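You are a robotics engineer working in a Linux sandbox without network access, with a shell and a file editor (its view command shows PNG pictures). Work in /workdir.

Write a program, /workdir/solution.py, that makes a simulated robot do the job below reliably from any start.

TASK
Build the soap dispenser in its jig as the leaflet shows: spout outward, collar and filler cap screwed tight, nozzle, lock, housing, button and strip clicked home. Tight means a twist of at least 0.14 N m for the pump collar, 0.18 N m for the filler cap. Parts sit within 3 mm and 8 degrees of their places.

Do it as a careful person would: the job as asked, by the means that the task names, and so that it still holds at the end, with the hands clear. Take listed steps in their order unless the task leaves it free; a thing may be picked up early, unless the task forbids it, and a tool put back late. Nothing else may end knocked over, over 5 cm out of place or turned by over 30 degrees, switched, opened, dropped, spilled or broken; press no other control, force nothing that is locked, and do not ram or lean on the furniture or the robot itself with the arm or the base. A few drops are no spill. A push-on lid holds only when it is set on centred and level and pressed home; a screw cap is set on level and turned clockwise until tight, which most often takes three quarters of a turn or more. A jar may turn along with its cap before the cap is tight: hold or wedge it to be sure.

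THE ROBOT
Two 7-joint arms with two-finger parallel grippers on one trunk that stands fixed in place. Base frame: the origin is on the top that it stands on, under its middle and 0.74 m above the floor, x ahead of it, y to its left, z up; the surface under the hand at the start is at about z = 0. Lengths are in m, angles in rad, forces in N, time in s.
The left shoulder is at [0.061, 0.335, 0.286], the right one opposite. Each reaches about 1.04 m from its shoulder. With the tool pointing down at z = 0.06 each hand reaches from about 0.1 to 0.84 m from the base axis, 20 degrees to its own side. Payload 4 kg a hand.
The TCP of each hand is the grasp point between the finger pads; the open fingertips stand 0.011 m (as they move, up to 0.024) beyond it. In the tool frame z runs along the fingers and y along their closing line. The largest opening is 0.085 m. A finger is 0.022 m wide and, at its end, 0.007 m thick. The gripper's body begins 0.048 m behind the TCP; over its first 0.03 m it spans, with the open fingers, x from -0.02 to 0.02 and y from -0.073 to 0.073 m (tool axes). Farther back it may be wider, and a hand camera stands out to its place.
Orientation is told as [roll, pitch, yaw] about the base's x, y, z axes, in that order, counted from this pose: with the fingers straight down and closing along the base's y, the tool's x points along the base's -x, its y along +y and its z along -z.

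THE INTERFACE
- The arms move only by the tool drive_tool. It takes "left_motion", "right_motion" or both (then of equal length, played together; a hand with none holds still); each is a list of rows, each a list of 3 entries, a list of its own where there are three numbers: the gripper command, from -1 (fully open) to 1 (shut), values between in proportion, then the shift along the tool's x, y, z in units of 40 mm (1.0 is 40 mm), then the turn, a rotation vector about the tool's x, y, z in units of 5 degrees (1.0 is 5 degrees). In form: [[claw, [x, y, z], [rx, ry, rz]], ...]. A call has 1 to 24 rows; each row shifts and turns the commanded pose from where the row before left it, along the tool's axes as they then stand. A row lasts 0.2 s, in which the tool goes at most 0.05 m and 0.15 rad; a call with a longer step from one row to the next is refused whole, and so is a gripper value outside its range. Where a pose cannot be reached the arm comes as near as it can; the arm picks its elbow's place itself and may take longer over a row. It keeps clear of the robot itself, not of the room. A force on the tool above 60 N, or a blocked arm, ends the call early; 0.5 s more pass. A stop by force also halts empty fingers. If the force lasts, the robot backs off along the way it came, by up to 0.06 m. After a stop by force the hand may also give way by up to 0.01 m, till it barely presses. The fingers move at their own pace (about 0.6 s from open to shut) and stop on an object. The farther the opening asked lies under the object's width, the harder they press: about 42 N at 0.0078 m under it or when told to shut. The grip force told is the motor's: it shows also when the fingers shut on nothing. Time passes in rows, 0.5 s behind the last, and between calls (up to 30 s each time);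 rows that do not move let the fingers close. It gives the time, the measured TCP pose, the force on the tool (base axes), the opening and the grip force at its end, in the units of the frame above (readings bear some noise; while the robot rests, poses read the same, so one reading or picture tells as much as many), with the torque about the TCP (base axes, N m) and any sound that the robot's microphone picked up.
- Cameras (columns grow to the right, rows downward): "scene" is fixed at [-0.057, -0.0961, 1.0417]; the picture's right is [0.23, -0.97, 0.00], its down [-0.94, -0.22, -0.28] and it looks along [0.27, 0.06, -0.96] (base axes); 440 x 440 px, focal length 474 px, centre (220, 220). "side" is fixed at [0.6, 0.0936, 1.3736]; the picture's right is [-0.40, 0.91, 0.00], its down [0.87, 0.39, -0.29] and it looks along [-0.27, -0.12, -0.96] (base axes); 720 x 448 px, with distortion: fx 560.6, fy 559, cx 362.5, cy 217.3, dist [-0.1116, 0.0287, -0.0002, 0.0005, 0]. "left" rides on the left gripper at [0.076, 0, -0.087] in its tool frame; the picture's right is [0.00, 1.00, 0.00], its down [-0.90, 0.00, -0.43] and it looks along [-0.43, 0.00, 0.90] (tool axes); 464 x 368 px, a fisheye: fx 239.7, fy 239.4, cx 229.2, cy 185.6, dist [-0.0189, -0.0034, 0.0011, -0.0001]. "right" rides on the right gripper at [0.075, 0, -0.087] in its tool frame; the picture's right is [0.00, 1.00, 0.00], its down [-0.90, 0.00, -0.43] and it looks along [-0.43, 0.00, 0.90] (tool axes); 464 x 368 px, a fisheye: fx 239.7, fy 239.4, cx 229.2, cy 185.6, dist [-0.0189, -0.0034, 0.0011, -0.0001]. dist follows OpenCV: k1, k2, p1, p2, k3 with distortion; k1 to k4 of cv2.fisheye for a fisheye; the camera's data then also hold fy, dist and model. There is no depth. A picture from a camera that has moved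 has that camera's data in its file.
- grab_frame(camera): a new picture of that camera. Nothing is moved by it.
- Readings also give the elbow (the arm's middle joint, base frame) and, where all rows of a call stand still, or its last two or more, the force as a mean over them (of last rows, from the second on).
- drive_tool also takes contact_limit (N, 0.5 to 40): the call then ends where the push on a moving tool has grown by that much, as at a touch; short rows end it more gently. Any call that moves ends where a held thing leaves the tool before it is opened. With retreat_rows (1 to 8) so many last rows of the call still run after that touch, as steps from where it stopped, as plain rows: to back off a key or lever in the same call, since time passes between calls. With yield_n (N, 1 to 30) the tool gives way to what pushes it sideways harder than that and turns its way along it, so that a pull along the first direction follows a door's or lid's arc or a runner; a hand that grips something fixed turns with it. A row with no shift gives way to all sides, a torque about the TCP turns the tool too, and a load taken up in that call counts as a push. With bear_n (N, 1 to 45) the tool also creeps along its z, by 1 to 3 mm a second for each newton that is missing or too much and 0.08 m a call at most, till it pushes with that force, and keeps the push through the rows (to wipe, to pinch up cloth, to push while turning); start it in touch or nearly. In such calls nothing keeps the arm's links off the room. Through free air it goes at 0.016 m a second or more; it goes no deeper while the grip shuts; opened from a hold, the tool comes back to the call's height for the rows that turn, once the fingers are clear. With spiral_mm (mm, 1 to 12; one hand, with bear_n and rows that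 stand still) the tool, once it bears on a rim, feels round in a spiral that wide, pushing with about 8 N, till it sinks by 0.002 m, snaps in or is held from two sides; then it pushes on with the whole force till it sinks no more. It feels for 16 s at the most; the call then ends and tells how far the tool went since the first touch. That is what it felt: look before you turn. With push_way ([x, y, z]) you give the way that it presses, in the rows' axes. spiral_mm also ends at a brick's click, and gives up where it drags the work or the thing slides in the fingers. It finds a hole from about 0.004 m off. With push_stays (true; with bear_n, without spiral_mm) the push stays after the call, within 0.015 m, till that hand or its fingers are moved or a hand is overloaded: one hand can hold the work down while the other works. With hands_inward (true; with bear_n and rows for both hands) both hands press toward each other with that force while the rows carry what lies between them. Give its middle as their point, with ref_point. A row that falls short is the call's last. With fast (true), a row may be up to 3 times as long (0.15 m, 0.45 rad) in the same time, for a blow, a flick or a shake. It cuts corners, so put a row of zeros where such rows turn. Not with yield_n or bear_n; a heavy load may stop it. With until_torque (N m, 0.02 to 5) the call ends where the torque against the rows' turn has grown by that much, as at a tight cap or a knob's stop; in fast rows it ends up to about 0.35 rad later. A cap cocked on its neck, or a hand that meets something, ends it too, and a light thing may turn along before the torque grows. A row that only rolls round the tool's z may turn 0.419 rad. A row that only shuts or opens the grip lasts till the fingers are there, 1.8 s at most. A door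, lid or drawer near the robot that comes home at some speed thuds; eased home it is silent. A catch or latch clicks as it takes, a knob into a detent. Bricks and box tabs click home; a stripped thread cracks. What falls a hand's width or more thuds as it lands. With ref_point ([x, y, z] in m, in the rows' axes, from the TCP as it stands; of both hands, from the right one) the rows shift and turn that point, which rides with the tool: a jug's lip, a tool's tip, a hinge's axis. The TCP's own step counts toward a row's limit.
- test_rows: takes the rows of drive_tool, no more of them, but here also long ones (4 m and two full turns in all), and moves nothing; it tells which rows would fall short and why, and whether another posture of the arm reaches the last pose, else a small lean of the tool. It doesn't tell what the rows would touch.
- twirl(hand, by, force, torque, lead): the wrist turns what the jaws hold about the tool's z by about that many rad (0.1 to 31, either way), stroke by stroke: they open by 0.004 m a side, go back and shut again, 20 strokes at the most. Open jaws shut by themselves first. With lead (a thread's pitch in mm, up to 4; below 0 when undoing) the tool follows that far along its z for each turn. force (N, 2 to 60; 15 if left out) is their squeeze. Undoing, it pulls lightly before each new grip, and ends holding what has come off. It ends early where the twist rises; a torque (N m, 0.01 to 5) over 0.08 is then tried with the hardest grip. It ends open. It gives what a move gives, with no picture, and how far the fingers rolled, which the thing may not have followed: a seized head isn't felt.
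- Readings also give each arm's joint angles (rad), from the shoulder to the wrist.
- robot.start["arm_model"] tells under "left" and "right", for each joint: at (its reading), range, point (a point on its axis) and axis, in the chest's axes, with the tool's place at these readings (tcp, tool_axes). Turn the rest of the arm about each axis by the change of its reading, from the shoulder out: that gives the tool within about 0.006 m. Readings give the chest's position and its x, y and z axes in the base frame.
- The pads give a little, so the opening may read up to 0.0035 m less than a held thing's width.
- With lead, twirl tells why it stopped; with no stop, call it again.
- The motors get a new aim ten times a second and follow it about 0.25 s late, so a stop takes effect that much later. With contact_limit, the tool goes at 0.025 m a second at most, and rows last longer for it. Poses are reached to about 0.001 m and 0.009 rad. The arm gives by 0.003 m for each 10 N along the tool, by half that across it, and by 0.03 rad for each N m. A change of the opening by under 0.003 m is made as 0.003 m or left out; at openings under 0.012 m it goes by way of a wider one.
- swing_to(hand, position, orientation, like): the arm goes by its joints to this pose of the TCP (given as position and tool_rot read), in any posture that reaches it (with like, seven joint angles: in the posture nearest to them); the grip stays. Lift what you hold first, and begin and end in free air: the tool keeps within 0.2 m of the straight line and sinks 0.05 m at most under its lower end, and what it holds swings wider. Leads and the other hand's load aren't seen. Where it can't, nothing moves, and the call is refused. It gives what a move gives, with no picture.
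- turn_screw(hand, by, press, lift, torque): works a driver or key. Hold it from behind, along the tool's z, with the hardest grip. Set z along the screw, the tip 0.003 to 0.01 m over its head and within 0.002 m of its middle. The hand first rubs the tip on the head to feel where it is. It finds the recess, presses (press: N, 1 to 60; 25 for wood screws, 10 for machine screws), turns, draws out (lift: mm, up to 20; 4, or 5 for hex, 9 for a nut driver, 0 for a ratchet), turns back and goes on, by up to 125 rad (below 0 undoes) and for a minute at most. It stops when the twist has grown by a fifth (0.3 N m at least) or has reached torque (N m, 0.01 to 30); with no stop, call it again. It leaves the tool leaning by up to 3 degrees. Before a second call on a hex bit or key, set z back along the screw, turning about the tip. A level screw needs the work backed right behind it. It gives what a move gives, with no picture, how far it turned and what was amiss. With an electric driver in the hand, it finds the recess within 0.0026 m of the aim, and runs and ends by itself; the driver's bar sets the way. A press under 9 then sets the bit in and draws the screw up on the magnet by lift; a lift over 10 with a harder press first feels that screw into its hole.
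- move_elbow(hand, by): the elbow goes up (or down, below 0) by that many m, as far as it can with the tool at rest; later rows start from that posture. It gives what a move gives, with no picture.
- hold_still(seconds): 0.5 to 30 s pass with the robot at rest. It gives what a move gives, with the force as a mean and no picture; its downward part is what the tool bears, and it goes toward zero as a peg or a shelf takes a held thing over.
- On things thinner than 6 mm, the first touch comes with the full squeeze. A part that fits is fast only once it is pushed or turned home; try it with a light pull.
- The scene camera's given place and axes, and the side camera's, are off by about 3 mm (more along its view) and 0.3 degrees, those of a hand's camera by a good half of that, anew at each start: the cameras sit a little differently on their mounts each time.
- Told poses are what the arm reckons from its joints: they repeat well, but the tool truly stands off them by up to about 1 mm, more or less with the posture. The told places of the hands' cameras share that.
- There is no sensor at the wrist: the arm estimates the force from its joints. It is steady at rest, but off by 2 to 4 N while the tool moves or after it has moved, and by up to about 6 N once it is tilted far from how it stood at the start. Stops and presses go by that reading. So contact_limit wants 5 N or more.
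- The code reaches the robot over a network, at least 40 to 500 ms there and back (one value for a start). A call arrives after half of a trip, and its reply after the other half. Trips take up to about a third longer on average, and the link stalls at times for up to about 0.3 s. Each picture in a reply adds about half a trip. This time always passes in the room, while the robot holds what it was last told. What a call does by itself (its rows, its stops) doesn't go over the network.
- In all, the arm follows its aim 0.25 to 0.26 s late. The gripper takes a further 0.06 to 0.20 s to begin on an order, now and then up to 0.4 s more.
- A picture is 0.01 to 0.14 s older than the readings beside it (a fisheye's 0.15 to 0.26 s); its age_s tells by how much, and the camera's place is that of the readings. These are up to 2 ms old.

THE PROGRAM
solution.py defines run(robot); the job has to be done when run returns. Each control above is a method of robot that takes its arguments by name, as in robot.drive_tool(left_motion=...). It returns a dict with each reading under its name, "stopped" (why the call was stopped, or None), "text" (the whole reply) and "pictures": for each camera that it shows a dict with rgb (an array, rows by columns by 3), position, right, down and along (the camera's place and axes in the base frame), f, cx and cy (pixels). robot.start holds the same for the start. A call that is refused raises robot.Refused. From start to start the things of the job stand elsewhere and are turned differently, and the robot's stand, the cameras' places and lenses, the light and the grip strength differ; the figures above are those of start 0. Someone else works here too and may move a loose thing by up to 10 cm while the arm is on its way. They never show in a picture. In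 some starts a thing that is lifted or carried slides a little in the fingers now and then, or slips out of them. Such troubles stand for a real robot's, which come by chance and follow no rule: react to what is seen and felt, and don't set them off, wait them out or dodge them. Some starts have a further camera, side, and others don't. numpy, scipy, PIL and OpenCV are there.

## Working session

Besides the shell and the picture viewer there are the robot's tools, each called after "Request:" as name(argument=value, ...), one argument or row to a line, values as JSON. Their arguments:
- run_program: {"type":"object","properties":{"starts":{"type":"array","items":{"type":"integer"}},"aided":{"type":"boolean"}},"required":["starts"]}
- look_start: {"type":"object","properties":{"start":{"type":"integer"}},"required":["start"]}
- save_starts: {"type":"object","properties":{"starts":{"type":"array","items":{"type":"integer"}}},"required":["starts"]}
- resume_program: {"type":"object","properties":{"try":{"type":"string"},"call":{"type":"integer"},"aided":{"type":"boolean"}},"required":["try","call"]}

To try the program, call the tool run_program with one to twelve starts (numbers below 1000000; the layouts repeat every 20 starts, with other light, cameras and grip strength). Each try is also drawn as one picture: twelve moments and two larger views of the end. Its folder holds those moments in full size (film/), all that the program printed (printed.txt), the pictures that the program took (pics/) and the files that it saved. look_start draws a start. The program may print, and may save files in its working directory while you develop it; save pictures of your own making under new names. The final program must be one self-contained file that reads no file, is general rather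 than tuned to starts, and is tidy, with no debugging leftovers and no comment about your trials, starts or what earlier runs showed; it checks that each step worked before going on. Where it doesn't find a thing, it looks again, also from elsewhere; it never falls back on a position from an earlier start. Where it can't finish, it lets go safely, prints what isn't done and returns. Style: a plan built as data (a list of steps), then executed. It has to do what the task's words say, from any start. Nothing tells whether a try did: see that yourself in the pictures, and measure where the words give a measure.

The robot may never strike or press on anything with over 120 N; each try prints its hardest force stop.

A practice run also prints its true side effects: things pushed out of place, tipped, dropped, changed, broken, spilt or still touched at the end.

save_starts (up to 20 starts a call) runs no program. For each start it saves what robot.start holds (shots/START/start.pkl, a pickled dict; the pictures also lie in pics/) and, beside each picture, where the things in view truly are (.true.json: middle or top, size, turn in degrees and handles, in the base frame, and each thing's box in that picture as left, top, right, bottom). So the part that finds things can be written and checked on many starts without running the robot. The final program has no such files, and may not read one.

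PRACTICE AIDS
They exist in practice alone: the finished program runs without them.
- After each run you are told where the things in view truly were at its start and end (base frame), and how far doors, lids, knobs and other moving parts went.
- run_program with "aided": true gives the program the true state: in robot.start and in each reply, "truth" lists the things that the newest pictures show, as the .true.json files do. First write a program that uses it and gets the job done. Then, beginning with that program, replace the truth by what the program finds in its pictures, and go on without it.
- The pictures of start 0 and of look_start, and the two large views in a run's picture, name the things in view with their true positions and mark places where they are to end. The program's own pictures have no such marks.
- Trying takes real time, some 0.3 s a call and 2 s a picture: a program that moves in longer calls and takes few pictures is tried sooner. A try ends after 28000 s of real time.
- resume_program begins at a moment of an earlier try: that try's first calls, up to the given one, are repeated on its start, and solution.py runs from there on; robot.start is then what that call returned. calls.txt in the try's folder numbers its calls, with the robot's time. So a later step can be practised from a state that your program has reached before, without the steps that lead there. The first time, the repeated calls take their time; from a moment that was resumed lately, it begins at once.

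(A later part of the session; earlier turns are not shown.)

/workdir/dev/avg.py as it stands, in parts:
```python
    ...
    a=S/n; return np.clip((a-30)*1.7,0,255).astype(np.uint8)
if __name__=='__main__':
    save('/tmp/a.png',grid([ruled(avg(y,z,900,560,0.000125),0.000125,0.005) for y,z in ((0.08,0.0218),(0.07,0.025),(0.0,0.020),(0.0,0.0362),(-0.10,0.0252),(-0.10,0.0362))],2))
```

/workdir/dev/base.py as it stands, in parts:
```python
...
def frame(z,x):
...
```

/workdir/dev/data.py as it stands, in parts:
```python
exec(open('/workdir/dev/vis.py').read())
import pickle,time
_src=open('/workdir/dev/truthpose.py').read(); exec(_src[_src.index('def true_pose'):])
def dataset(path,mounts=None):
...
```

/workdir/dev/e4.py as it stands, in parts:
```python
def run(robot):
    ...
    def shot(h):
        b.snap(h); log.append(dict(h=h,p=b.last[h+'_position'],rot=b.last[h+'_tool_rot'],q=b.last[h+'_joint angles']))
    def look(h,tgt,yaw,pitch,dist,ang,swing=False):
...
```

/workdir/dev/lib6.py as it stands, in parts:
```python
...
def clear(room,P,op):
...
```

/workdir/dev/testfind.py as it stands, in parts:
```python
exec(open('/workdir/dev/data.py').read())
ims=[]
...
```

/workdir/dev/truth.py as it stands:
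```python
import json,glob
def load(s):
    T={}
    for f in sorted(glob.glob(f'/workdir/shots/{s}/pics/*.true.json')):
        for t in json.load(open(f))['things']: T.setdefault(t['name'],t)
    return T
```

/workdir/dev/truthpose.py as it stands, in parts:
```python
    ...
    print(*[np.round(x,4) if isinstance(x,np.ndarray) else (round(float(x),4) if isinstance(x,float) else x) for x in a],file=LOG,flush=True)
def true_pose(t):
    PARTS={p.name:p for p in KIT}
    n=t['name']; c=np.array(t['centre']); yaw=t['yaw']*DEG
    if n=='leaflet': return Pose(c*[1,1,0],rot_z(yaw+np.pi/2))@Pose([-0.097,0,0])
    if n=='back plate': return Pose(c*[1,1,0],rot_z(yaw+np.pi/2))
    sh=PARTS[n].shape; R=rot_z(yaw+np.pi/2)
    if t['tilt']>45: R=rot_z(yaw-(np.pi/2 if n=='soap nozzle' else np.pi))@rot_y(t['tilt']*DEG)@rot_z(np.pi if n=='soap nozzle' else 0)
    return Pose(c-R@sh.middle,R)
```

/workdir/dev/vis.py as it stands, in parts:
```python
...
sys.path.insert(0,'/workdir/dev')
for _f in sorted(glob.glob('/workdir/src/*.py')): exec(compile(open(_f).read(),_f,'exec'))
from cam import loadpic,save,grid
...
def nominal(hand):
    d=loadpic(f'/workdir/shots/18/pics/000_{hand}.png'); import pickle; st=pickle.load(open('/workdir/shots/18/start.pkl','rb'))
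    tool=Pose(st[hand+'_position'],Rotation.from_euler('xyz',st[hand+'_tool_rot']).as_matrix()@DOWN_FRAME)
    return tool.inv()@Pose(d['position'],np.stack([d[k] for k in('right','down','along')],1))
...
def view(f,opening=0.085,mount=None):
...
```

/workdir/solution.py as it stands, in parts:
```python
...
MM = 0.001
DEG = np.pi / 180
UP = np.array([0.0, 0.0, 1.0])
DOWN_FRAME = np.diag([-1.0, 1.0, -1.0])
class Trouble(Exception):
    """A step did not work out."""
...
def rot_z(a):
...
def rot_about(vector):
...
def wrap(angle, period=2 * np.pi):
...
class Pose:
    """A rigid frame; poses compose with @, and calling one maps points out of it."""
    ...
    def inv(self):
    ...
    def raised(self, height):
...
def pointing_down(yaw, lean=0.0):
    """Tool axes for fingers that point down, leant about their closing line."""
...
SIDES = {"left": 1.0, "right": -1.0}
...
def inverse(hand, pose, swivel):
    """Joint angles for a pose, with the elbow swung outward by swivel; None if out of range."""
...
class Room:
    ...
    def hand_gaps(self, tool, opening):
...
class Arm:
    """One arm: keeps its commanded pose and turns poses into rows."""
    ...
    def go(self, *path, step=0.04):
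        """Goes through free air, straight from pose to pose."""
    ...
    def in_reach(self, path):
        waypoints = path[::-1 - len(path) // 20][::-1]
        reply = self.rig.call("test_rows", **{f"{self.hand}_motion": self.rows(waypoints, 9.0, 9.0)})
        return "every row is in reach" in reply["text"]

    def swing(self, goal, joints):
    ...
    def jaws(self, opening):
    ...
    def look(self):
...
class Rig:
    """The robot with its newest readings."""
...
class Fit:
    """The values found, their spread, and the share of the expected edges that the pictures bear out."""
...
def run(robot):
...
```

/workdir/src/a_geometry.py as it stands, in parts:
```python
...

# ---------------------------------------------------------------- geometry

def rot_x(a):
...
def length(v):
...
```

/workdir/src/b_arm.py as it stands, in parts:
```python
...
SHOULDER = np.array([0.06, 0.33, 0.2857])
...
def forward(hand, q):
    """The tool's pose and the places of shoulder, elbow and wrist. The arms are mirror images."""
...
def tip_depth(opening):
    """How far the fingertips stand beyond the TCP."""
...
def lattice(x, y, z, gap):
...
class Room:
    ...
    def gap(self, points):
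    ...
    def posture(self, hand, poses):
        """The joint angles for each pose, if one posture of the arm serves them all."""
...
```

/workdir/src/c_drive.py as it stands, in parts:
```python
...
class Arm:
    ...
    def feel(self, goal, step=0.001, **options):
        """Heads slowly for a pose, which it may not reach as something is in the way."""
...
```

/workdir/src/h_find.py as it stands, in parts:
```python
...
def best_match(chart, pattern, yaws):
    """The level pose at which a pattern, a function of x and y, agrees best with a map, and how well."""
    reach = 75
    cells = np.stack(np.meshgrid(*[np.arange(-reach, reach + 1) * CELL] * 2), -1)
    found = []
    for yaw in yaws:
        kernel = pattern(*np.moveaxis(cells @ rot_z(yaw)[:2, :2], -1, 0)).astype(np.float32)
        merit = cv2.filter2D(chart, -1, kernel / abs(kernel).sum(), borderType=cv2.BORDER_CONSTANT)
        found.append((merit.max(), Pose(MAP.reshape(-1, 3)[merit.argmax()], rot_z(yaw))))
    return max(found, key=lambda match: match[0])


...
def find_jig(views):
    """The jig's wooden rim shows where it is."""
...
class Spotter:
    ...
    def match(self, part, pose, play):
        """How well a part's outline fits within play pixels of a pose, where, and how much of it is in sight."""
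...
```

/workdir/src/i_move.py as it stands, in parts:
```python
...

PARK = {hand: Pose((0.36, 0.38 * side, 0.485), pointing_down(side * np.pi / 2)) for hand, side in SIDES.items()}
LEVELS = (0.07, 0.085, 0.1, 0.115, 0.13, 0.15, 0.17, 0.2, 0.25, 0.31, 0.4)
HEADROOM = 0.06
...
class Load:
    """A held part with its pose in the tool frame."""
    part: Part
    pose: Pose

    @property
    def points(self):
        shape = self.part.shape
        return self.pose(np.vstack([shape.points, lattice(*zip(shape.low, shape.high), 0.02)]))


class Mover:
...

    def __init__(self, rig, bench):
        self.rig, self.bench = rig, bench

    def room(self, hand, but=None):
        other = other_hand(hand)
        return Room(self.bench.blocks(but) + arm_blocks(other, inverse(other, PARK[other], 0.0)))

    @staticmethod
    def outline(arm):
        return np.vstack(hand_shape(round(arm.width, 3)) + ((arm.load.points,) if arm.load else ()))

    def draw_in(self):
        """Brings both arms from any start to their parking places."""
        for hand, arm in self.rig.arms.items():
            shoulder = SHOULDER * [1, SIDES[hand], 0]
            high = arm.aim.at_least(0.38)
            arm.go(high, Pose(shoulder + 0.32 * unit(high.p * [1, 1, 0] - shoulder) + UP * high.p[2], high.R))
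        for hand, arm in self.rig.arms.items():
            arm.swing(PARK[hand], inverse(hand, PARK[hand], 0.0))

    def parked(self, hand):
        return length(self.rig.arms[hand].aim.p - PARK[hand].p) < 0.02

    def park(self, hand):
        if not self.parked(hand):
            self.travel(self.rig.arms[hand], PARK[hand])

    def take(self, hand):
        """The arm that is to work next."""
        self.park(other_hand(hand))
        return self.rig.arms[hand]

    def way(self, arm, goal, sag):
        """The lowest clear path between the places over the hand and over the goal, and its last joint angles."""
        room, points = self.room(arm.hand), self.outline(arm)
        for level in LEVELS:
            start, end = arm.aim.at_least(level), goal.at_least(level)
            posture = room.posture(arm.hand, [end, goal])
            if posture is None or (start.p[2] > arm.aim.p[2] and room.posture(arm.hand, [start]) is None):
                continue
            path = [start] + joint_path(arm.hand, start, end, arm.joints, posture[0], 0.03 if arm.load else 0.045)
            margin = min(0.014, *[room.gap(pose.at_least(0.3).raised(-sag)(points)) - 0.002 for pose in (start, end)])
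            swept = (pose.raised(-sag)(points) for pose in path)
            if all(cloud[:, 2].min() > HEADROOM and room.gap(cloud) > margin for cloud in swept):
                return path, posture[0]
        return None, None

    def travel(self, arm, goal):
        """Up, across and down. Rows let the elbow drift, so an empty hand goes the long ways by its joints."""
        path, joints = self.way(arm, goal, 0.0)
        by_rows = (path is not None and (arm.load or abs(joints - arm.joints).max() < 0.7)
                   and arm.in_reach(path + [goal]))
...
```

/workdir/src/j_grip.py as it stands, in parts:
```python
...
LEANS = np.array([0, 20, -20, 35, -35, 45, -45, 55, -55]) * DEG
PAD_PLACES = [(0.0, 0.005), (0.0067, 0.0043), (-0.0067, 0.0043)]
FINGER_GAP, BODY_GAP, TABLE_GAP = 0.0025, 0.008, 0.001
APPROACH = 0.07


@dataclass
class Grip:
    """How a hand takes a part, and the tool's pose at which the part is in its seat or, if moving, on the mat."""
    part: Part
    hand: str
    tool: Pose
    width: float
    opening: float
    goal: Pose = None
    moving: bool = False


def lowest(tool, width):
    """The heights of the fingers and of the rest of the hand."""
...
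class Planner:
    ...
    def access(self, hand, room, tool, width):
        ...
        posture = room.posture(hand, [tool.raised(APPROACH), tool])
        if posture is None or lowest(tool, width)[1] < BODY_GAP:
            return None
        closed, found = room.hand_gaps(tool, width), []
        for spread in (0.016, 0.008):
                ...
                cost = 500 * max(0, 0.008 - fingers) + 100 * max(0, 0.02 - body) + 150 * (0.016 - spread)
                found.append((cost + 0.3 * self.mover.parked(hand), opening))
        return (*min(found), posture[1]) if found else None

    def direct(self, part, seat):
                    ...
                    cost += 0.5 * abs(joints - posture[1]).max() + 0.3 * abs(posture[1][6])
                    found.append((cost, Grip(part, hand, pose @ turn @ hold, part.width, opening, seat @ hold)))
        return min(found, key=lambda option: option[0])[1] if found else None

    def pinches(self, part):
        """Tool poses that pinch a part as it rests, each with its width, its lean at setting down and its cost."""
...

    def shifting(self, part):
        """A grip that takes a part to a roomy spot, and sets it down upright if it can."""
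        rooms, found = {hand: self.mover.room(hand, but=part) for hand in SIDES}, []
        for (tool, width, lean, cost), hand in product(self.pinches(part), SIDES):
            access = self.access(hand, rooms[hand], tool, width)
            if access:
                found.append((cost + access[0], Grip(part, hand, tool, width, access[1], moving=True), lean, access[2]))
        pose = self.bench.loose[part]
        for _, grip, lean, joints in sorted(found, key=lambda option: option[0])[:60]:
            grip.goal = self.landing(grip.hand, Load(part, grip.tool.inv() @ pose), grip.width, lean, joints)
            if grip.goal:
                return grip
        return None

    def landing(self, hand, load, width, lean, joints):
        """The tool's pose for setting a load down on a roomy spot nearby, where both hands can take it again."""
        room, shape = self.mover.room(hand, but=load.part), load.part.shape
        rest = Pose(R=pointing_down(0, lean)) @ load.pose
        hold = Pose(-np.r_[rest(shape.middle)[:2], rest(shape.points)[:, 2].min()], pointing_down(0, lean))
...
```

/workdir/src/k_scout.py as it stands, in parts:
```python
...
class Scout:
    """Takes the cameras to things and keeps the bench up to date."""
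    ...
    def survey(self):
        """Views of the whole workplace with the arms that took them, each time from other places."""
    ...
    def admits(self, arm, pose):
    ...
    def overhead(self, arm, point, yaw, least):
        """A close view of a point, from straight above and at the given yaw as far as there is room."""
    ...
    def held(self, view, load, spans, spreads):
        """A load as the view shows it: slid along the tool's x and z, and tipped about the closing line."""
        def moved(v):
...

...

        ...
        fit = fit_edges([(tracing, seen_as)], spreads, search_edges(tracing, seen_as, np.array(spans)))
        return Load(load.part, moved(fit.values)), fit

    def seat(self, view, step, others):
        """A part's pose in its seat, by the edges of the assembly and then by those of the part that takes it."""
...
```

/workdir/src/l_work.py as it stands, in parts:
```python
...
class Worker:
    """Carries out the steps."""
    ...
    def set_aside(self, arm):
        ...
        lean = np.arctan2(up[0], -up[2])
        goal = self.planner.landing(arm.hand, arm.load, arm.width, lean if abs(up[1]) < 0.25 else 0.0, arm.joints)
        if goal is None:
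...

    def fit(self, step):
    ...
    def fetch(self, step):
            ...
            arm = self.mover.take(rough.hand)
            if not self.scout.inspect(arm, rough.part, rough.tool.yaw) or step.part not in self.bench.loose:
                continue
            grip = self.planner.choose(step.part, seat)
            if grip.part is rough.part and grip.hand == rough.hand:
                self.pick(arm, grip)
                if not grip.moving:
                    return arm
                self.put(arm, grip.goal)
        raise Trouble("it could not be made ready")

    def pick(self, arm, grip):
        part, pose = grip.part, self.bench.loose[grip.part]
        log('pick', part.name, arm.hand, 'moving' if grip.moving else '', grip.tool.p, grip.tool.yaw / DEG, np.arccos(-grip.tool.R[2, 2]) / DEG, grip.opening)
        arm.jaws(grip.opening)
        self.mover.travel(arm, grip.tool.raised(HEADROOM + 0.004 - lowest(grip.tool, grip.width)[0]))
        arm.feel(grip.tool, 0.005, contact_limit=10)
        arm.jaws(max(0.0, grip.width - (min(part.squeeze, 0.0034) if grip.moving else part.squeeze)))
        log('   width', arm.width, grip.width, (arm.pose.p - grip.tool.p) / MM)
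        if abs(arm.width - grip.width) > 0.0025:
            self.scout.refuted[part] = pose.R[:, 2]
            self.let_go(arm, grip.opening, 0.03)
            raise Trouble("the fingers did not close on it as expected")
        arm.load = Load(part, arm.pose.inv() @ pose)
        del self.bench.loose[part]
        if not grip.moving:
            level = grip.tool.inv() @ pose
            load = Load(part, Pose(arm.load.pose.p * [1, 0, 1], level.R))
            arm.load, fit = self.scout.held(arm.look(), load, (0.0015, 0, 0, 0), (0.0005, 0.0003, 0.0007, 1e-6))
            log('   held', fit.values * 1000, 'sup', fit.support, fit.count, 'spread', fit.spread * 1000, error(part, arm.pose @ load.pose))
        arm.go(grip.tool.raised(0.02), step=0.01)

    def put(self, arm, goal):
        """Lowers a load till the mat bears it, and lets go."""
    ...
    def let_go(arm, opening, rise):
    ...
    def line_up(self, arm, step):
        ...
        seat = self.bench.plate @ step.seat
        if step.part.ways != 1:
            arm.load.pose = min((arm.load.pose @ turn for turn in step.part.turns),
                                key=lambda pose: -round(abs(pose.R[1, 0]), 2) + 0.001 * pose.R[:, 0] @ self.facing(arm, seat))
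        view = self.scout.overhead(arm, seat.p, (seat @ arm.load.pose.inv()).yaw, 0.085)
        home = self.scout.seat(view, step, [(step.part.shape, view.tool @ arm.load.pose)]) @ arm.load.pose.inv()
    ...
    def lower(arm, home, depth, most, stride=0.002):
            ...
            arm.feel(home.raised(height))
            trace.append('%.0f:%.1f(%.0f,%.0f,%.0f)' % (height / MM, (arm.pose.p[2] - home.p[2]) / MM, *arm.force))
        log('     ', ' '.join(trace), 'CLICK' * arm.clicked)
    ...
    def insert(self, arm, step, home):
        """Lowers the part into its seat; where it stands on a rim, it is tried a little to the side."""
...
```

```bash
cd /workdir && python3 - <<'E'
p='src/j_grip.py'; s=open(p).read()
s=s.replace('''    """How a hand takes a part, and the tool's pose at which the part is in its seat or, if moving, on the mat."""
    part: Part
    hand: str
    tool: Pose
    width: float
    opening: float
    goal: Pose = None
    moving: bool = False
''','''    """How a hand takes a part. If the part is only to be moved, landing is the tool's pose for setting it down."""
    hand: str
    tool: Pose
    load: Load
    opening: float
    landing: Pose = None
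''')
s=s.replace('''                    found.append((cost, Grip(part, hand, pose @ turn @ hold, part.width, opening, seat @ hold)))''','''                    found.append((cost, Grip(hand, pose @ turn @ hold, Load(part, hold.inv(), part.width), opening)))''')
a=s.index('        rooms, found = '); b=s.index('        rest = Pose(R=')
s=s[:a]+'''        rooms, found = {hand: self.mover.room(hand, but=part) for hand in SIDES}, []
        for (tool, width, lean, cost), hand in product(self.pinches(part), SIDES):
            access = self.access(hand, rooms[hand], tool, width)
            if access:
                load = Load(part, tool.inv() @ self.bench.loose[part], width)
                found.append((cost + access[0], Grip(hand, tool, load, access[1]), lean, access[2]))
        for _, grip, lean, joints in sorted(found, key=lambda option: option[0]):
            grip.landing = self.landing(grip.hand, grip.load, lean, joints)
            if grip.landing:
                return grip
        return None

    def landing(self, hand, load, lean, joints):
        """The tool's pose for setting a load down on a roomy spot nearby, where it is easy to take again."""
        room, shape, width = self.mover.room(hand, but=load.part), load.part.shape, load.width
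'''+s[b:]
open(p,'w').write(s)
p='src/i_move.py'; s=open(p).read()
s=s.replace('''    """A held part with its pose in the tool frame."""
    part: Part
    pose: Pose
''','''    """A held part with its pose in the tool frame and the width that the pads span."""
    part: Part
    pose: Pose
    width: float
''')
open(p,'w').write(s)
p='src/k_scout.py'; s=open(p).read()
s=s.replace("return Load(load.part, moved(fit.values)), fit","return Load(load.part, moved(fit.values), load.width), fit")
open(p,'w').write(s)
p='src/l_work.py'; s=open(p).read()
s=s.replace("arm.load, arm.width, lean if","arm.load, lean if")
s=s.replace("self.scout.inspect(arm, rough.part,","self.scout.inspect(arm, rough.load.part,")
s=s.replace('''            if grip.part is rough.part and grip.hand == rough.hand:
                self.pick(arm, grip)
                if not grip.moving:
                    return arm
                self.put(arm, grip.goal)''','''            if grip.load.part is rough.load.part and grip.hand == rough.hand:
                self.pick(arm, grip)
                if grip.landing is None:
                    return arm
                self.put(arm, grip.landing)''')
a=s.index('    def pick('); b=s.index('    def put(')
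s=s[:a]+'''    def pick(self, arm, grip):
        part, width = grip.load.part, grip.load.width
        log('pick', part.name, arm.hand, 'moving' if grip.landing else '', grip.tool.p, grip.tool.yaw / DEG, np.arccos(-grip.tool.R[2, 2]) / DEG, grip.opening)
        arm.jaws(grip.opening)
        self.mover.travel(arm, grip.tool.raised(HEADROOM + 0.004 - lowest(grip.tool, width)[0]))
        arm.feel(grip.tool, 0.005, contact_limit=10)
        arm.jaws(max(0.0, width - (min(part.squeeze, 0.0034) if grip.landing else part.squeeze)))
        log('   width', arm.width, width, (arm.pose.p - grip.tool.p) / MM)
        if abs(arm.width - width) > 0.0025:
            self.scout.refuted[part] = self.bench.loose[part].R[:, 2]
            self.let_go(arm, grip.opening, 0.03)
            raise Trouble("the fingers did not close on it as expected")
        del self.bench.loose[part]
        arm.load = Load(part, grip.load.pose.moved(arm.pose.inv()(grip.tool.p) * [1, 0, 1]), width)
        if grip.landing is None:
            log('   before', error(part, arm.pose @ arm.load.pose))
            arm.load, fit = self.scout.held(arm.look(), arm.load, (0.0015, 0, 0, 0), (0.0005, 0.0003, 0.0007, 1e-6))
            log('   held', fit.values * 1000, 'sup', fit.support, fit.count, 'spread', fit.spread * 1000)
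        arm.go(grip.tool.raised(0.02), step=0.01)

'''+s[b:]
a=s.index('        if step.part.ways != 1:'); b=s.index('        view = self.scout.overhead(arm, seat.p')
s=s[:a]+s[b:]
s=s.replace('''trace.append('%.0f:%.1f(%.0f,%.0f,%.0f)' % (height / MM, (arm.pose.p[2] - home.p[2]) / MM, *arm.force))''','''trace.append('%.0f:%.1f[%.1f,%.1f](%.0f,%.0f,%.0f)' % (height / MM, *((arm.pose.p - home.p)[[2, 0, 1]] / MM), *arm.force))''')
open(p,'w').write(s)
E
cat > dev/hooks.py <<'E'


import pickle, time
np.set_printoptions(suppress=True,linewidth=220)
LOG=open('log.txt','a'); TRUTH={}; NOW={'t':0,'n':0,'pics':0}; SHOTS=[]
def log(*a):
    print('%d/%d/%.0f'%(NOW['n'],NOW['pics'],NOW['t']),*[np.round(x,3 if abs(x).max()<1 else 2) if isinstance(x,np.ndarray) else (round(float(x),4) if isinstance(x,float) else x) for x in a],file=LOG,flush=True)
def error(part,pose):
    t=TRUTH.get(part.name)
    if t is None: return ''
    return 'ERR %s tilt %s/%.0f yaw %.0f'%(np.round((pose(part.shape.middle)-t['centre'])/MM,1),t['tilt'],np.arccos(np.clip(pose.R[2,2],-1,1))/DEG,wrap(pose.yaw-(t['yaw']+90)*DEG,2*np.pi/(part.ways or 360))/DEG)
_call=Rig.call
def call(self,control,**k):
    r=_call(self,control,**k); NOW['n']+=1; NOW['t']=r.get('t',NOW['t'])
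    if control=='grab_frame':
        NOW['pics']+=1; TRUTH.clear()
        for t in r.get('truth',[]): TRUTH[t['name']]=t
        a=self.arms[k['camera']]; SHOTS.append((NOW['n'],k['camera'],a.pose.p,a.pose.R,a.width,a.mount.p,a.mount.R,a.load and (a.load.part.name,a.load.pose.p,a.load.pose.R),r.get('truth')))
        pickle.dump(SHOTS,open('shots.pkl','wb'))
    elif control!='test_rows':
        e=' | '.join(l for l in r['text'].split('\n') if l and not l.startswith(('t:','left_','right_','chest','left joints','right joints')))
        if e: log('   >',control,e[:200])
    return r
Rig.call=call
E
cat > build.sh <<'E'
#!/bin/bash
# dev build: with logs;  "final": without
cd /workdir
if [ "$1" = final ]; then cat src/*.py | grep -vE "^\s*(log\(|trace = \[\]|trace\.append)" > solution.py
else cat src/*.py dev/hooks.py $@ > solution.py; fi
python3 -m py_compile solution.py && wc -l solution.py
E
chmod +x build.sh; ./build.sh
cat > dev/mock.py <<'E'
"""Kinematic mock: runs planner and mover on true layouts without pictures."""
import pickle,os,sys,time,glob
os.makedirs('/tmp/mk',exist_ok=True); os.chdir('/tmp/mk'); open('log.txt','w')
sys.path.insert(0,'/workdir/dev'); from truth import load
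for f in sorted(glob.glob('/workdir/src/*.py'))+['/workdir/dev/hooks.py']: exec(compile(open(f).read(),f,'exec'))
_s=open('/workdir/dev/truthpose.py').read(); exec(_s[_s.index('def true_pose'):])
JIGS=eval(open('/workdir/dev/jigs.txt').read()) if os.path.exists('/workdir/dev/jigs.txt') else {}
class R:
    class Refused(Exception): pass
    def __init__(s,S):
        s.start=pickle.load(open(f'/workdir/shots/{S}/start.pkl','rb')); s.r=dict(s.start); s.r['text']=''; s.r['stopped']=None
    def swing_to(s,hand,position,orientation,like):
        s.r[hand+'_position']=position; s.r[hand+'_tool_rot']=orientation; s.r[hand+'_joint angles']=like; s.r['t']+=4; return s.r
    def test_rows(s,**k):
        assert all(0<len(v)<=24 for v in k.values()),[len(v) for v in k.values()]; return {'text':'every row is in reach'}
    def drive_tool(s,**k):
        for h in SIDES:
            for c,d,t in k.get(h+'_motion',[]):
                assert np.linalg.norm(d)<=1.25 and np.linalg.norm(t)*np.pi/36<=0.15,(d,t)
                M=Rotation.from_euler('xyz',s.r[h+'_tool_rot']).as_matrix()@DOWN_FRAME
                s.r[h+'_position']=np.array(s.r[h+'_position'])+M@d*0.04; M=M@rot_about(np.array(t)*np.pi/36); s.r[h+'_tool_rot']=Rotation.from_matrix(M@DOWN_FRAME).as_euler('xyz')
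                q=inverse(h,Pose(s.r[h+'_position'],M),0); s.r['t']+=0.2
                if q is not None: s.r[h+'_joint angles']=q
                w=(1-c)/2*0.085; s.r[h+'_width']=max(w,W[0]) if w<W[0] else w
        s.r['t']+=0.7
        return s.r
    def twirl(s,**k): return {**s.r,'stopped':'twist'}
    def hold_still(s,**k): return s.r
W=[0]
def layout(S,rng=None):
    T=load(S); names={p.name:p for p in KIT}
    J=true_pose(T['back plate']) if 'back plate' in T else Pose([*JIGS[S],0])
    L=true_pose(T['leaflet']) if 'leaflet' in T else Pose(J.p+[0.178,0,0])
    loose={names[n]:true_pose(t) for n,t in T.items() if n in names}
    for p,P in loose.items():
        if p is NOZZLE: P=Pose(P(p.shape.middle),P.R@rot_z(0))@Pose(-p.shape.middle)
        loose[p]=P.raised(-P(p.shape.points)[:,2].min())
    return J,L,loose
def bearings(self):
    self.survey(); b=self.bench; b.board,b.leaflet,b.loose=layout(S); b.plate=b.board
    for hand,side in SIDES.items():
        arm=self.mover.take(hand)
        for k in range(4):
            pose=Pose(b.board.p+UP*0.11,pointing_down(side*(85*k-10)*DEG)); po=self.admits(arm,pose)
            if not po: print('no roll',hand,k)
            elif k: arm.swing(pose,po[0])
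            else: self.mover.travel(arm,pose)
def inspect(self,arm,part,yaw):
    self.overhead(arm,self.bench.loose[part](part.shape.middle),yaw,0.11); return True
Scout.get_bearings=bearings; Scout.inspect=inspect; Arm.look=lambda s:type('V',(),{'tool':s.pose})
F=Fit(np.zeros(4),np.zeros(4),1,1)
Scout.held=lambda s,v,l,a,b:(l,F); Scout.seat=lambda s,v,st,o:s.bench.plate@st.seat; Scout.in_place=lambda *a:True
def search(s,part): raise Trouble('lost')
Scout.search=search
_pick=Worker.pick
def pick(s,arm,grip):
    W[0]=grip.load.width; p=grip.load.part; room=s.mover.room(arm.hand,p)
    g=min(room.hand_gaps(grip.tool,grip.opening)[0],room.hand_gaps(grip.tool,W[0])[0])
    if grip.landing or g<0.006: OUT.append('%s:%s%s g%.0f'%(p.name.split()[1],arm.hand[0],' L%.0f/%.0f'%(np.arccos(-grip.tool.R[2,2])/DEG,np.arccos(-grip.landing.R[2,2])/DEG) if grip.landing else '',g/MM))
    _pick(s,arm,grip)
Worker.pick=pick
if __name__=='__main__':
  for S in map(int,sys.argv[1:]):
    try: layout(S)
    except KeyError: continue
    OUT=[]; t0=time.time(); r=R(S); NOW['n']=0; print('==',S,end=' '); run(r); print('   t %.0f calls %d cpu %.0f'%(r.r['t'],NOW['n'],time.time()-t0),'; '.join(OUT))
E
python3 dev/mock.py 18 0 1 2>&1 | tail -30
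```

```text
1665 solution.py
== 18 The dispenser is built.
   t 691 calls 490 cpu 23 barrel:r L35/51 g18; nozzle:l L35/55 g35
== 0 pump housing: no camera can get close to it
pump housing: no camera can get close to it
pump housing: no camera can get close to it
pump housing: no camera can get close to it
pump housing: no camera can get close to it
pump housing: no camera can get close to it
Not done: pump housing, push button, soap tank, front strip, filler sieve, filler cap
   t 486 calls 344 cpu 38 seal:r L20/20 g9; barrel:r L35/51 g18; nozzle:l L35/55 g54
== 1 The dispenser is built.
   t 725 calls 538 cpu 40 barrel:r L35/51 g34; nozzle:l L35/55 g6; body:l L20/20 g42; piston:l L20/20 g133
```

```bash
cd /workdir && cat > /tmp/j.py <<'E'
exec(open('/workdir/dev/vis.py').read())
from truth import load
out={}
for s in range(20):
    V=[view(f'/workdir/shots/{s}/pics/000_{h}.png') for h in SIDES]; T=load(s)
    try: P=find_jig(V); p=P.p[:2]
    except Trouble as e: p=None
    print(s,p,T.get('back plate',{}).get('centre'))
    if p is not None: out[s]=(round(0.016+round((p[0]-0.016)/0.05)*0.05,3),round(0.03+round((p[1]-0.03)/0.05)*0.05,3))
open('/workdir/dev/jigs.txt','w').write(repr({k:tuple(map(float,v)) for k,v in out.items()}))
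E
python3 /tmp/j.py; python3 dev/mock.py 0 >/dev/null; grep -B6 -m1 TROUBLE /tmp/mk/log.txt | cut -c1-200
```

```text
0 [ 0.36 -0.07] [0.366, -0.07, 0.024]
1 [ 0.42 -0.02] [0.416, -0.02, 0.024]
2 [ 0.37 -0.02] None
3 [ 0.37 -0.07] None
4 [0.41 0.08] [0.416, 0.08, 0.024]
5 [0.27 0.03] [0.266, 0.03, 0.024]
6 None None
7 [0.41 0.03] [0.416, 0.03, 0.024]
8 [ 0.32 -0.02] None
9 [0.32 0.03] None
10 [0.42 0.03] [0.416, 0.03, 0.024]
11 [ 0.42 -0.02] [0.416, -0.02, 0.024]
12 [0.36 0.13] [0.366, 0.13, 0.024]
13 [0.42 0.08] [0.416, 0.08, 0.024]
14 [0.42 0.08] [0.416, 0.08, 0.024]
15 [0.36 0.08] [0.366, 0.08, 0.024]
16 [ 0.41 -0.02] None
17 [0.42 0.08] [0.416, 0.08, 0.024]
18 [0.37 0.03] [0.366, 0.03, 0.024]
19 [ 0.42 -0.02] None
309/0/444 travel right rows 8 z 0.13 0.13 [ 0.366 -0.07   0.1  ] -90.0
313/0/449 travel right rows 4 z 0.13 0.13 [0.366 0.    0.102] -90.0
316/0/452    hover [0. 0. 0. 0.] sup 1 1 spread [0. 0. 0. 0.] 
316/0/452    again [0. 0. 0.] pose [-0. -0. -0.]
327/0/468       30:30.0[-0.0,-0.0](0,0,0) 27:27.0[-0.0,0.0](0,0,0) 24:24.0[-0.0,0.0](0,0,0) 21:21.0[-0.0,0.0](0,0,0) 18:18.0[-0.0,0.0](0,0,0) 15:15.0[-0.0,0.0](0,0,0) 12:12.0[-0.0,0.0](0,0,0) 9:9.0[-0
328/0/468    twirl None twist [-0.  0.  3.] 0.0334 [ 0.82  0.64  0.    1.82 -0.    0.69  0.75]
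330/0/470 TROUBLE pump housing no camera can get close to it
```

```bash
cd /workdir && python3 - <<'E'
p='src/i_move.py'; s=open(p).read()
s=s.replace("Pose((0.36, 0.38 * side, 0.485)","Pose((0.48, 0.41 * side, 0.43)")
open(p,'w').write(s)
p='src/j_grip.py'; s=open(p).read()
s=s.replace('''        if posture is None or lowest(tool, width)[1] < BODY_GAP:
            return None
''','''        if posture is None or lowest(tool, width)[1] < BODY_GAP or room.hand_gaps(tool.raised(APPROACH), width)[1] < 0.02:
            return None
''')
s=s.replace("found.append((cost + 0.3 * self.mover.parked(hand), opening))","found.append((cost + 0.3 * self.mover.parked(hand) + 4 * max(0, -SIDES[hand] * tool.p[1]), opening))")
open(p,'w').write(s)
s=open('dev/jigs.txt').read(); open('dev/jigs.txt','w').write(s[:-1]+', 6:(0.266,-0.02)}')
E
python3 - <<'E'
exec(open('/workdir/dev/vis.py').read())
for h in SIDES: q=inverse(h,PARK[h],0); print(q,forward(h,q)[1])
E
(python3 dev/mock.py 0 1 2 3 4 5 6 7 8 9 > /tmp/m1.txt 2>&1 &  python3 dev/mock.py 10 11 12 13 14 15 16 17 18 19 > /tmp/m2.txt 2>&1; wait); uniq /tmp/m1.txt | cut -c1-260; uniq /tmp/m2.txt | cut -c1-260
```

```text
[-0.19  0.28  0.    1.13 -0.    1.73  1.76] [[0.06 0.33 0.29]
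 [0.17 0.35 0.69]
 [0.48 0.41 0.74]]
[-0.19  0.28  0.    1.13 -0.    1.73  1.76] [[ 0.06 -0.33  0.29]
 [ 0.17 -0.35  0.69]
 [ 0.48 -0.41  0.74]]
Still running in the background as job /tmp/bash_jobs.1000/3f38bf4a521b (pid 3568).
```

```bash
sleep 100; uniq /tmp/m1.txt | cut -c1-260; uniq /tmp/m2.txt | cut -c1-260; ps aux | grep mock | head -3
```

```text
== 0 The dispenser is built.
   t 735 calls 517 cpu 29 barrel:l L35/51 g18; nozzle:l L35/55 g54; strip:r L35/35 g46
== 1 The dispenser is built.
   t 668 calls 488 cpu 28 barrel:r L35/51 g34; nozzle:l L35/55 g6
== 2 The dispenser is built.
   t 775 calls 542 cpu 39 barrel:r L35/51 g21; nozzle:l L35/55 g12; body:l L35/35 g24; collar:l L35/35 g60
== 3 lock barrel: the fingers cannot get at it
lock barrel: the fingers cannot get at it
Not done: lock barrel, soap nozzle, pump body, check valve, pump spring, blue piston, pump collar, pump housing, push button, soap tank, front strip, filler sieve, filler cap
   t 188 calls 114 cpu 19 seal:r L35/35 g31; barrel:r L0/0 g19
== 4 soap nozzle: the fingers cannot get at it
soap nozzle: the fingers cannot get at it
Not done: soap nozzle, pump body, check valve, pump spring, blue piston, pump collar, pump housing, push button, soap tank, front strip, filler sieve, filler cap
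   t 270 calls 175 cpu 22 barrel:r L35/51 g29; nozzle:l L0/0 g27; housing:l L0/0 g42
== 5 lock barrel: there is no clear way for the right hand
lock barrel: there is no clear way for the right hand
right arm: there is no clear way for the right hand
Not done: lock barrel, soap nozzle, pump body, check valve, pump spring, blue piston, pump collar, pump housing, push button, soap tank, front strip, filler sieve, filler cap
   t 166 calls 101 cpu 18 barrel:r L35/51 g4
== 6 lock barrel: it could not be made ready
lock barrel: it could not be made ready
Not done: lock barrel, soap nozzle, pump body, check valve, pump spring, blue piston, pump collar, pump housing, push button, soap tank, front strip, filler sieve, filler cap
   t 1494 calls 1289 cpu 176 seal:r L20/20 g35; barrel:l L0/0 g16; nozzle:l L35/55 g39; nozzle:l L0/0 g30; nozzle:l L0/0 g30; nozzle:l L0/0 g30; nozzle:l L0/0 g30; nozzle:l L0/0 g30; nozzle:l L0/0 g30; nozzle:l L0/0 g30; nozzle:l L0/0 g30; nozzle:l L0/0 g30; n
== 7 The dispenser is built.
   t 670 calls 484 cpu 25 barrel:r L35/51 g29; nozzle:l L35/55 g70
== 8 lock barrel: there is no clear way for the left hand
lock barrel: there is no clear way for the left hand
left arm: there is no clear way for the left hand
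Not done: lock barrel, soap nozzle, pump body, check valve, pump spring, blue piston, pump collar, pump housing, push button, soap tank, front strip, filler sieve, filler cap
   t 174 calls 103 cpu 14 barrel:l L35/51 g39
== 9 lock barrel: the fingers cannot get at it
lock barrel: the fingers cannot get at it
Not done: lock barrel, soap nozzle, pump body, check valve, pump spring, blue piston, pump collar, pump housing, push button, soap tank, front strip, filler sieve, filler cap
   t 192 calls 117 cpu 12 barrel:r L0/0 g12; strip:l L0/0 g34
agent     3602  0.0  0.0   4320  2680 ?        S    12:41   0:00 grep mock
```

```bash
pkill -f dev/mock.py; cd /workdir && sed -i 's/^W=\[0\]/W=[0]; ATTEMPTS=1/' dev/mock.py && cat > /tmp/d.py <<'E'
import sys
_a=sys.argv; sys.argv=sys.argv[:1]
exec(open('/workdir/dev/mock.py').read())
from collections import Counter
for S,part in ((3,LOCK),(4,NOZZLE),(9,LOCK),(6,LOCK)):
    w=Worker(R(S)); b=w.bench; b.board,b.leaflet,b.loose=layout(S); b.plate=b.board; pl=w.planner
    P=b.loose[part]; print(S,part.name,P(part.shape.middle)*1000,'axis',np.arctan2(P.R[1,2],P.R[0,2])/DEG,'jig',b.board.p)
    for tool,width,lean,cost in pl.pinches(part):
        if cost>5: continue
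        for h in SIDES:
            room=w.mover.room(h,part); po=room.posture(h,[tool.raised(APPROACH),tool]); po1=room.posture(h,[tool])
            if lowest(tool,width)[1]>BODY_GAP: print('  ',h,'yaw %.0f lean %.0f->%.0f'%(tool.yaw/DEG,np.arccos(-tool.R[2,2])/DEG,lean/DEG),'c%.2f'%cost,po is not None,po1 is not None,np.array(room.hand_gaps(tool,width+0.008))*1000)
E
python3 /tmp/d.py 2>&1 | cut -c1-150
```

```text
3 lock barrel [ 493.         -193.            9.17831936] axis -24.000000000000007 jig [ 0.366 -0.07   0.   ]
   left yaw -24 lean 35->-51 c1.00 False False [22.05982513 -3.94957945]
   right yaw -24 lean 35->-51 c1.00 False False [22.05982513 -3.94957945]
   left yaw -24 lean 35->-51 c0.74 False False [27.67490618 -1.8886677 ]
   right yaw -24 lean 35->-51 c0.74 False False [27.67490618 -1.8886677 ]
   left yaw -24 lean 45->-41 c0.92 False False [ 22.54840177 -34.09968694]
   right yaw -24 lean 45->-41 c0.92 False False [ 22.54840177 -34.09968694]
   left yaw -24 lean 55->-31 c1.09 False False [ 17.24859653 -66.87413783]
   right yaw -24 lean 55->-31 c1.09 False False [ 17.24859653 -66.87413783]
   left yaw 156 lean 35->51 c1.00 False False [ 22.05982513 -24.76148155]
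   right yaw 156 lean 35->51 c1.00 False False [ 22.05982513 -24.76148155]
   left yaw 156 lean 35->51 c0.74 False False [ 27.67490618 -21.65635582]
   right yaw 156 lean 35->51 c0.74 False False [ 27.67490618 -21.65635582]
   left yaw 156 lean 45->41 c0.92 False False [ 22.54840177 -43.69127596]
   right yaw 156 lean 45->41 c0.92 False False [ 22.54840177 -43.69127596]
   left yaw 156 lean 35->51 c1.00 False False [ 22.05982513 -24.76148155]
   right yaw 156 lean 35->51 c1.00 False False [ 22.05982513 -24.76148155]
   left yaw 156 lean 35->51 c0.74 False False [ 27.67490618 -21.65635582]
   right yaw 156 lean 35->51 c0.74 False False [ 27.67490618 -21.65635582]
   left yaw 156 lean 45->41 c0.92 False False [ 22.54840177 -43.69127596]
   right yaw 156 lean 45->41 c0.92 False False [ 22.54840177 -43.69127596]
   left yaw -24 lean 35->-51 c1.00 False False [22.05982513 -3.94957945]
   right yaw -24 lean 35->-51 c1.00 False False [22.05982513 -3.94957945]
   left yaw -24 lean 35->-51 c0.74 False False [27.67490618 -1.8886677 ]
   right yaw -24 lean 35->-51 c0.74 False False [27.67490618 -1.8886677 ]
   left yaw -24 lean 45->-41 c0.92 False False [ 22.54840177 -34.09968694]
   right yaw -24 lean 45->-41 c0.92 False False [ 22.54840177 -34.09968694]
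   left yaw -24 lean 55->-31 c1.09 False False [ 17.24859653 -66.87413783]
   right yaw -24 lean 55->-31 c1.09 False False [ 17.24859653 -66.87413783]
4 soap nozzle [543.  277.    7.4] axis -45.0 jig [0.416 0.08  0.   ]
   left yaw 135 lean 35->55 c0.74 True True [32.03253131 -4.53509673]
   right yaw 135 lean 35->55 c0.74 False False [32.03253131 -4.53509673]
   left yaw 135 lean 45->45 c0.92 False False [ 28.07244012 -24.84527589]
   right yaw 135 lean 45->45 c0.92 False False [ 28.07244012 -24.84527589]
   left yaw -45 lean 35->-55 c0.74 True True [32.03253131 -0.94182663]
   right yaw -45 lean 35->-55 c0.74 False False [32.03253131 -0.94182663]
   left yaw -45 lean 45->-45 c0.92 False False [28.07244012 -1.98557194]
   right yaw -45 lean 45->-45 c0.92 False False [28.07244012 -1.98557194]
   left yaw -45 lean 55->-35 c1.09 False False [23.0683068 -8.1779663]
   right yaw -45 lean 55->-35 c1.09 False False [23.0683068 -8.1779663]
9 lock barrel [177.         -73.           9.17831936] axis -84.99999999999999 jig [0.316 0.03  0.   ]
   left yaw -85 lean 35->-51 c1.00 False True [18.80980995 22.38040997]
   right yaw -85 lean 35->-51 c1.00 False False [18.80980995 22.38040997]
   left yaw -85 lean 35->-51 c0.74 False True [24.69149135 25.74746861]
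   right yaw -85 lean 35->-51 c0.74 False False [24.69149135 25.74746861]
   left yaw -85 lean 45->-41 c0.92 False False [20.63915183 11.42607267]
   right yaw -85 lean 45->-41 c0.92 False False [20.63915183 11.42607267]
   left yaw -85 lean 55->-31 c1.09 False False [15.6170382   5.31656255]
   right yaw -85 lean 55->-31 c1.09 False False [15.6170382   5.31656255]
   left yaw 95 lean 35->51 c1.00 False True [18.80980995  6.52827133]
   right yaw 95 lean 35->51 c1.00 False False [18.80980995  6.52827133]
   left yaw 95 lean 35->51 c0.74 False True [24.69149135 10.92832447]
   right yaw 95 lean 35->51 c0.74 False False [24.69149135 10.92832447]
   left yaw 95 lean 45->41 c0.92 False True [ 20.63915183 -10.62112106]
   right yaw 95 lean 45->41 c0.92 False False [ 20.63915183 -10.62112106]
   left yaw 95 lean 35->51 c1.00 False True [18.80980995  6.52827133]
   right yaw 95 lean 35->51 c1.00 False False [18.80980995  6.52827133]
   left yaw 95 lean 35->51 c0.74 False True [24.69149135 10.92832447]
   right yaw 95 lean 35->51 c0.74 False False [24.69149135 10.92832447]
   left yaw 95 lean 45->41 c0.92 False True [ 20.63915183 -10.62112106]
   right yaw 95 lean 45->41 c0.92 False False [ 20.63915183 -10.62112106]
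   left yaw -85 lean 35->-51 c1.00 False True [18.80980995 22.38040997]
   right yaw -85 lean 35->-51 c1.00 False False [18.80980995 22.38040997]
   left yaw -85 lean 35->-51 c0.74 False True [24.69149135 25.74746861]
   right yaw -85 lean 35->-51 c0.74 False False [24.69149135 25.74746861]
   left yaw -85 lean 45->-41 c0.92 False False [20.63915183 11.42607267]
   right yaw -85 lean 45->-41 c0.92 False False [20.63915183 11.42607267]
   left yaw -85 lean 55->-31 c1.09 False False [15.6170382   5.31656255]
   right yaw -85 lean 55->-31 c1.09 False False [15.6170382   5.31656255]
6 lock barrel [266.         183.           9.17831936] axis 111.00000000000003 jig [ 0.266 -0.02   0.   ]
   left yaw 111 lean 35->-51 c1.00 False False [30.79541655 19.03184386]
   right yaw 111 lean 35->-51 c1.00 False False [30.79541655 19.03184386]
   left yaw 111 lean 35->-51 c0.74 False False [35.31706287 22.63016026]
   right yaw 111 lean 35->-51 c0.74 False False [35.31706287 22.63016026]
   left yaw 111 lean 45->-41 c0.92 False False [31.78991863 16.23928658]
   right yaw 111 lean 45->-41 c0.92 False False [31.78991863 16.23928658]
   left yaw 111 lean 55->-31 c1.09 False False [27.50245637  9.87888926]
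   right yaw 111 lean 55->-31 c1.09 False False [27.50245637  9.87888926]
   left yaw -69 lean 35->51 c1.00 False False [30.79541655 19.03184386]
   right yaw -69 lean 35->51 c1.00 False False [30.79541655 19.03184386]
   left yaw -69 lean 35->51 c0.74 False False [35.31706287 22.63016026]
   right yaw -69 lean 35->51 c0.74 False False [35.31706287 22.63016026]
   left yaw -69 lean 45->41 c0.92 False False [31.78991863 16.23928658]
   right yaw -69 lean 45->41 c0.92 False False [31.78991863 16.23928658]
   left yaw -69 lean 35->51 c1.00 False False [30.79541655 19.03184386]
   right yaw -69 lean 35->51 c1.00 False False [30.79541655 19.03184386]
   left yaw -69 lean 35->51 c0.74 False False [35.31706287 22.63016026]
   right yaw -69 lean 35->51 c0.74 False False [35.31706287 22.63016026]
   left yaw -69 lean 45->41 c0.92 False False [31.78991863 16.23928658]
   right yaw -69 lean 45->41 c0.92 False False [31.78991863 16.23928658]
   left yaw 111 lean 35->-51 c1.00 False False [30.79541655 19.03184386]
   right yaw 111 lean 35->-51 c1.00 False False [30.79541655 19.03184386]
   left yaw 111 lean 35->-51 c0.74 False False [35.31706287 22.63016026]
   right yaw 111 lean 35->-51 c0.74 False False [35.31706287 22.63016026]
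   left yaw 111 lean 45->-41 c0.92 False False [31.78991863 16.23928658]
   right yaw 111 lean 45->-41 c0.92 False False [31.78991863 16.23928658]
   left yaw 111 lean 55->-31 c1.09 False False [27.50245637  9.87888926]
   right yaw 111 lean 55->-31 c1.09 False False [27.50245637  9.87888926]
```

```bash
cd /workdir && python3 - <<'E'
p='src/j_grip.py'; s=open(p).read()
a=s.index('    def pinches(self'); 
s=s[:a]+'''    @staticmethod
    def pinches(part, pose):
        """Tool poses that pinch a part as it rests, each with its width, its lean at setting down, and its cost."""
        for turn, (middle, axis, width) in product(part.turns, part.pinches):
            line = (pose @ turn).R[:, axis]
            for side, lean, (x, inset) in product((1, -1), LEANS, PAD_PLACES) if abs(line[2]) < 0.25 else ():
                axes = pointing_down(np.arctan2(-side * line[0], side * line[1]), lean)
                tool = Pose((pose @ turn)(middle) - axes @ [x, 0, tip_depth(width) - inset], axes)
                fingers, body = lowest(tool, width)
                short = max(0.0, TABLE_GAP - fingers)
                if short > 0.0015 or body < BODY_GAP or (x and abs(lean) < 0.5):
                    continue
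                up = axes.T @ pose.R[:, 2]
                upright = np.arctan2(up[0], -up[2])
                if pose.R[2, 2] < -0.9:
                    upright = lean - np.copysign(np.pi / 2, lean)
                cost = abs(lean) + 300 * short + 20 * abs(x)
                if abs(up[1]) < 0.25 and abs(upright) < 62 * DEG and pose.R[2, 2] < 0.98:
                    yield tool.raised(short), width, upright, cost
                yield tool.raised(short), width, lean, cost + NO_PROGRESS

    def takes(self, part, pose, most=np.inf):
        """The pinches that a hand can get at, as cost, grip, lean at setting down and joint angles."""
        rooms = {hand: self.mover.room(hand, but=part) for hand in SIDES}
        for (tool, width, lean, cost), hand in product(self.pinches(part, pose), SIDES):
            access = cost < most and self.access(hand, rooms[hand], tool, width)
            if access:
                yield cost + access[0], Grip(hand, tool, Load(part, tool.inv() @ pose, width), access[1]), lean, access[2]

    def shifting(self, part):
        """A grip that takes a part to a roomy spot, and sets it down upright if it can."""
        for _, grip, lean, joints in sorted(self.takes(part, self.bench.loose[part]), key=first)[:12]:
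            grip.landing = self.landing(grip.hand, grip.load, lean, joints)
            if grip.landing:
                return grip
        return None

    def landing(self, hand, load, lean, joints):
        """The tool's pose for setting a load down on a roomy spot nearby, so that it is upright or can be stood up."""
        room, shape = self.mover.room(hand, but=load.part), load.part.shape
        rest = Pose(R=pointing_down(0, lean)) @ load.pose
        hold = Pose(-np.r_[rest(shape.middle)[:2], rest(shape.points)[:, 2].min()], pointing_down(0, lean))
        fingers, body = lowest(hold, load.width)
        if fingers < 0.5 * TABLE_GAP or body < BODY_GAP:
            return None
        here, free = forward(hand, joints)[0].p, 0.035 + length((shape.high - shape.low)[:2]) / 2
        spots, found = [], []
        for spot in sorted(SPOTS + [0, self.bench.board.p[1], 0], key=lambda spot: length(spot - here)):
            if (room.gap(spot[None]) > free and all(length(spot - other) > 0.04 for other in spots)
                    and all(length(spot[:2] - SHOULDER[:2] * [1, side]) > 0.27 for side in (1, -1))):
                spots.append(spot)
        for spot, yaw in product(spots[:10], np.arange(0, 360, 30) * DEG):
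            goal = Pose(spot, rot_z(yaw)) @ hold
            access = self.access(hand, room, goal, load.width)
            if access:
                found.append((access[0] + abs(access[2] - joints).max() + 3 * length(spot - here), goal))
        return next((goal for _, goal in sorted(found, key=first)
                     if rest.R[2, 2] > 0.95 or any(self.takes(load.part, goal @ load.pose, NO_PROGRESS))), None)
'''
s=s.replace("APPROACH = 0.07\n","APPROACH = 0.07\nNO_PROGRESS = 6.0\nSPOTS = lattice((0.17, 0.57), (-0.3, 0.32), (0, 0), 0.02)[::2]\n")
s=s.replace("return min(found, key=lambda option: option[0])[1] if found else None","return min(found, key=first)[1] if found else None")
s=s.replace('''        if posture is None or lowest(tool, width)[1] < BODY_GAP or room''','''        if posture is None or room''')
open(p,'w').write(s)
p='src/a_geometry.py'; s=open(p).read()
s=s.replace('''# ---------------------------------------------------------------- geometry
''','''def first(option):
    return option[0]


# ---------------------------------------------------------------- geometry
''')
open(p,'w').write(s)
p='src/h_find.py'; s=open(p).read()
s=s.replace("key=lambda match: match[0]","key=first")
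open(p,'w').write(s)
E
timeout 200 python3 dev/mock.py 5 | cut -c1-200; grep -B4 -m1 TROUBLE /tmp/mk/log.txt | cut -c1-200; timeout 200 python3 dev/mock.py 8 | cut -c1-200; grep -B4 -m1 TROUBLE /tmp/mk/log.txt | cut -c1-200
```

```text
== 5 lock barrel: there is no clear way for the right hand
right arm: there is no clear way for the right hand
Not done: lock barrel, soap nozzle, pump body, check valve, pump spring, blue piston, pump collar, pump housing, push button, soap tank, front strip, filler sieve, filler cap
   t 148 calls 81 cpu 10 barrel:r L35/51 g4
56/0/113 travel right rows 6 z 0.11 0.0901 [ 0.16  -0.045  0.09 ] 21.0
59/0/119    width 0.0197 0.0197 [ 0.  0. -0.]
61/0/120 travel right rows 19 z 0.115 0.115 [0.453 0.2   0.048] -30.0
74/0/140       10:10.0[0.0,-0.0](0,0,0) 8:8.0[0.0,-0.0](0,0,0) 6:6.0[0.0,-0.0](0,0,0) 4:4.0[0.0,-0.0](0,0,0) 2:2.0[0.0,-0.0](0,0,0) 0:-0.0[0.0,-0.0](0,0,0) -2:-2.0[0.0,-0.0](0,0,0) -4:-4.0[0.0,-0.0](0
77/0/143 TROUBLE lock barrel there is no clear way for the right hand
== 8 lock barrel: there is no clear way for the left hand
left arm: there is no clear way for the left hand
Not done: lock barrel, soap nozzle, pump body, check valve, pump spring, blue piston, pump collar, pump housing, push button, soap tank, front strip, filler sieve, filler cap
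   t 156 calls 83 cpu 13 barrel:l L35/51 g39
56/0/117 travel left swing 7 z 0.13 0.13 [ 0.434 -0.232  0.09 ] -180.0
61/0/127    width 0.0197 0.0197 [ 0.  0. -0.]
63/0/129 travel left rows 20 z 0.115 0.115 [ 0.48  -0.283  0.048] -60.0
76/0/148       10:10.0[0.0,0.0](0,0,0) 8:8.0[0.0,0.0](0,0,0) 6:6.0[0.0,0.0](0,0,0) 4:4.0[0.0,0.0](0,0,0) 2:2.0[0.0,0.0](0,0,0) 0:0.0[0.0,0.0](0,0,0) -2:-2.0[0.0,0.0](0,0,0) -4:-4.0[0.0,0.0](0,0,0) -6:
79/0/151 TROUBLE lock barrel there is no clear way for the left hand
```

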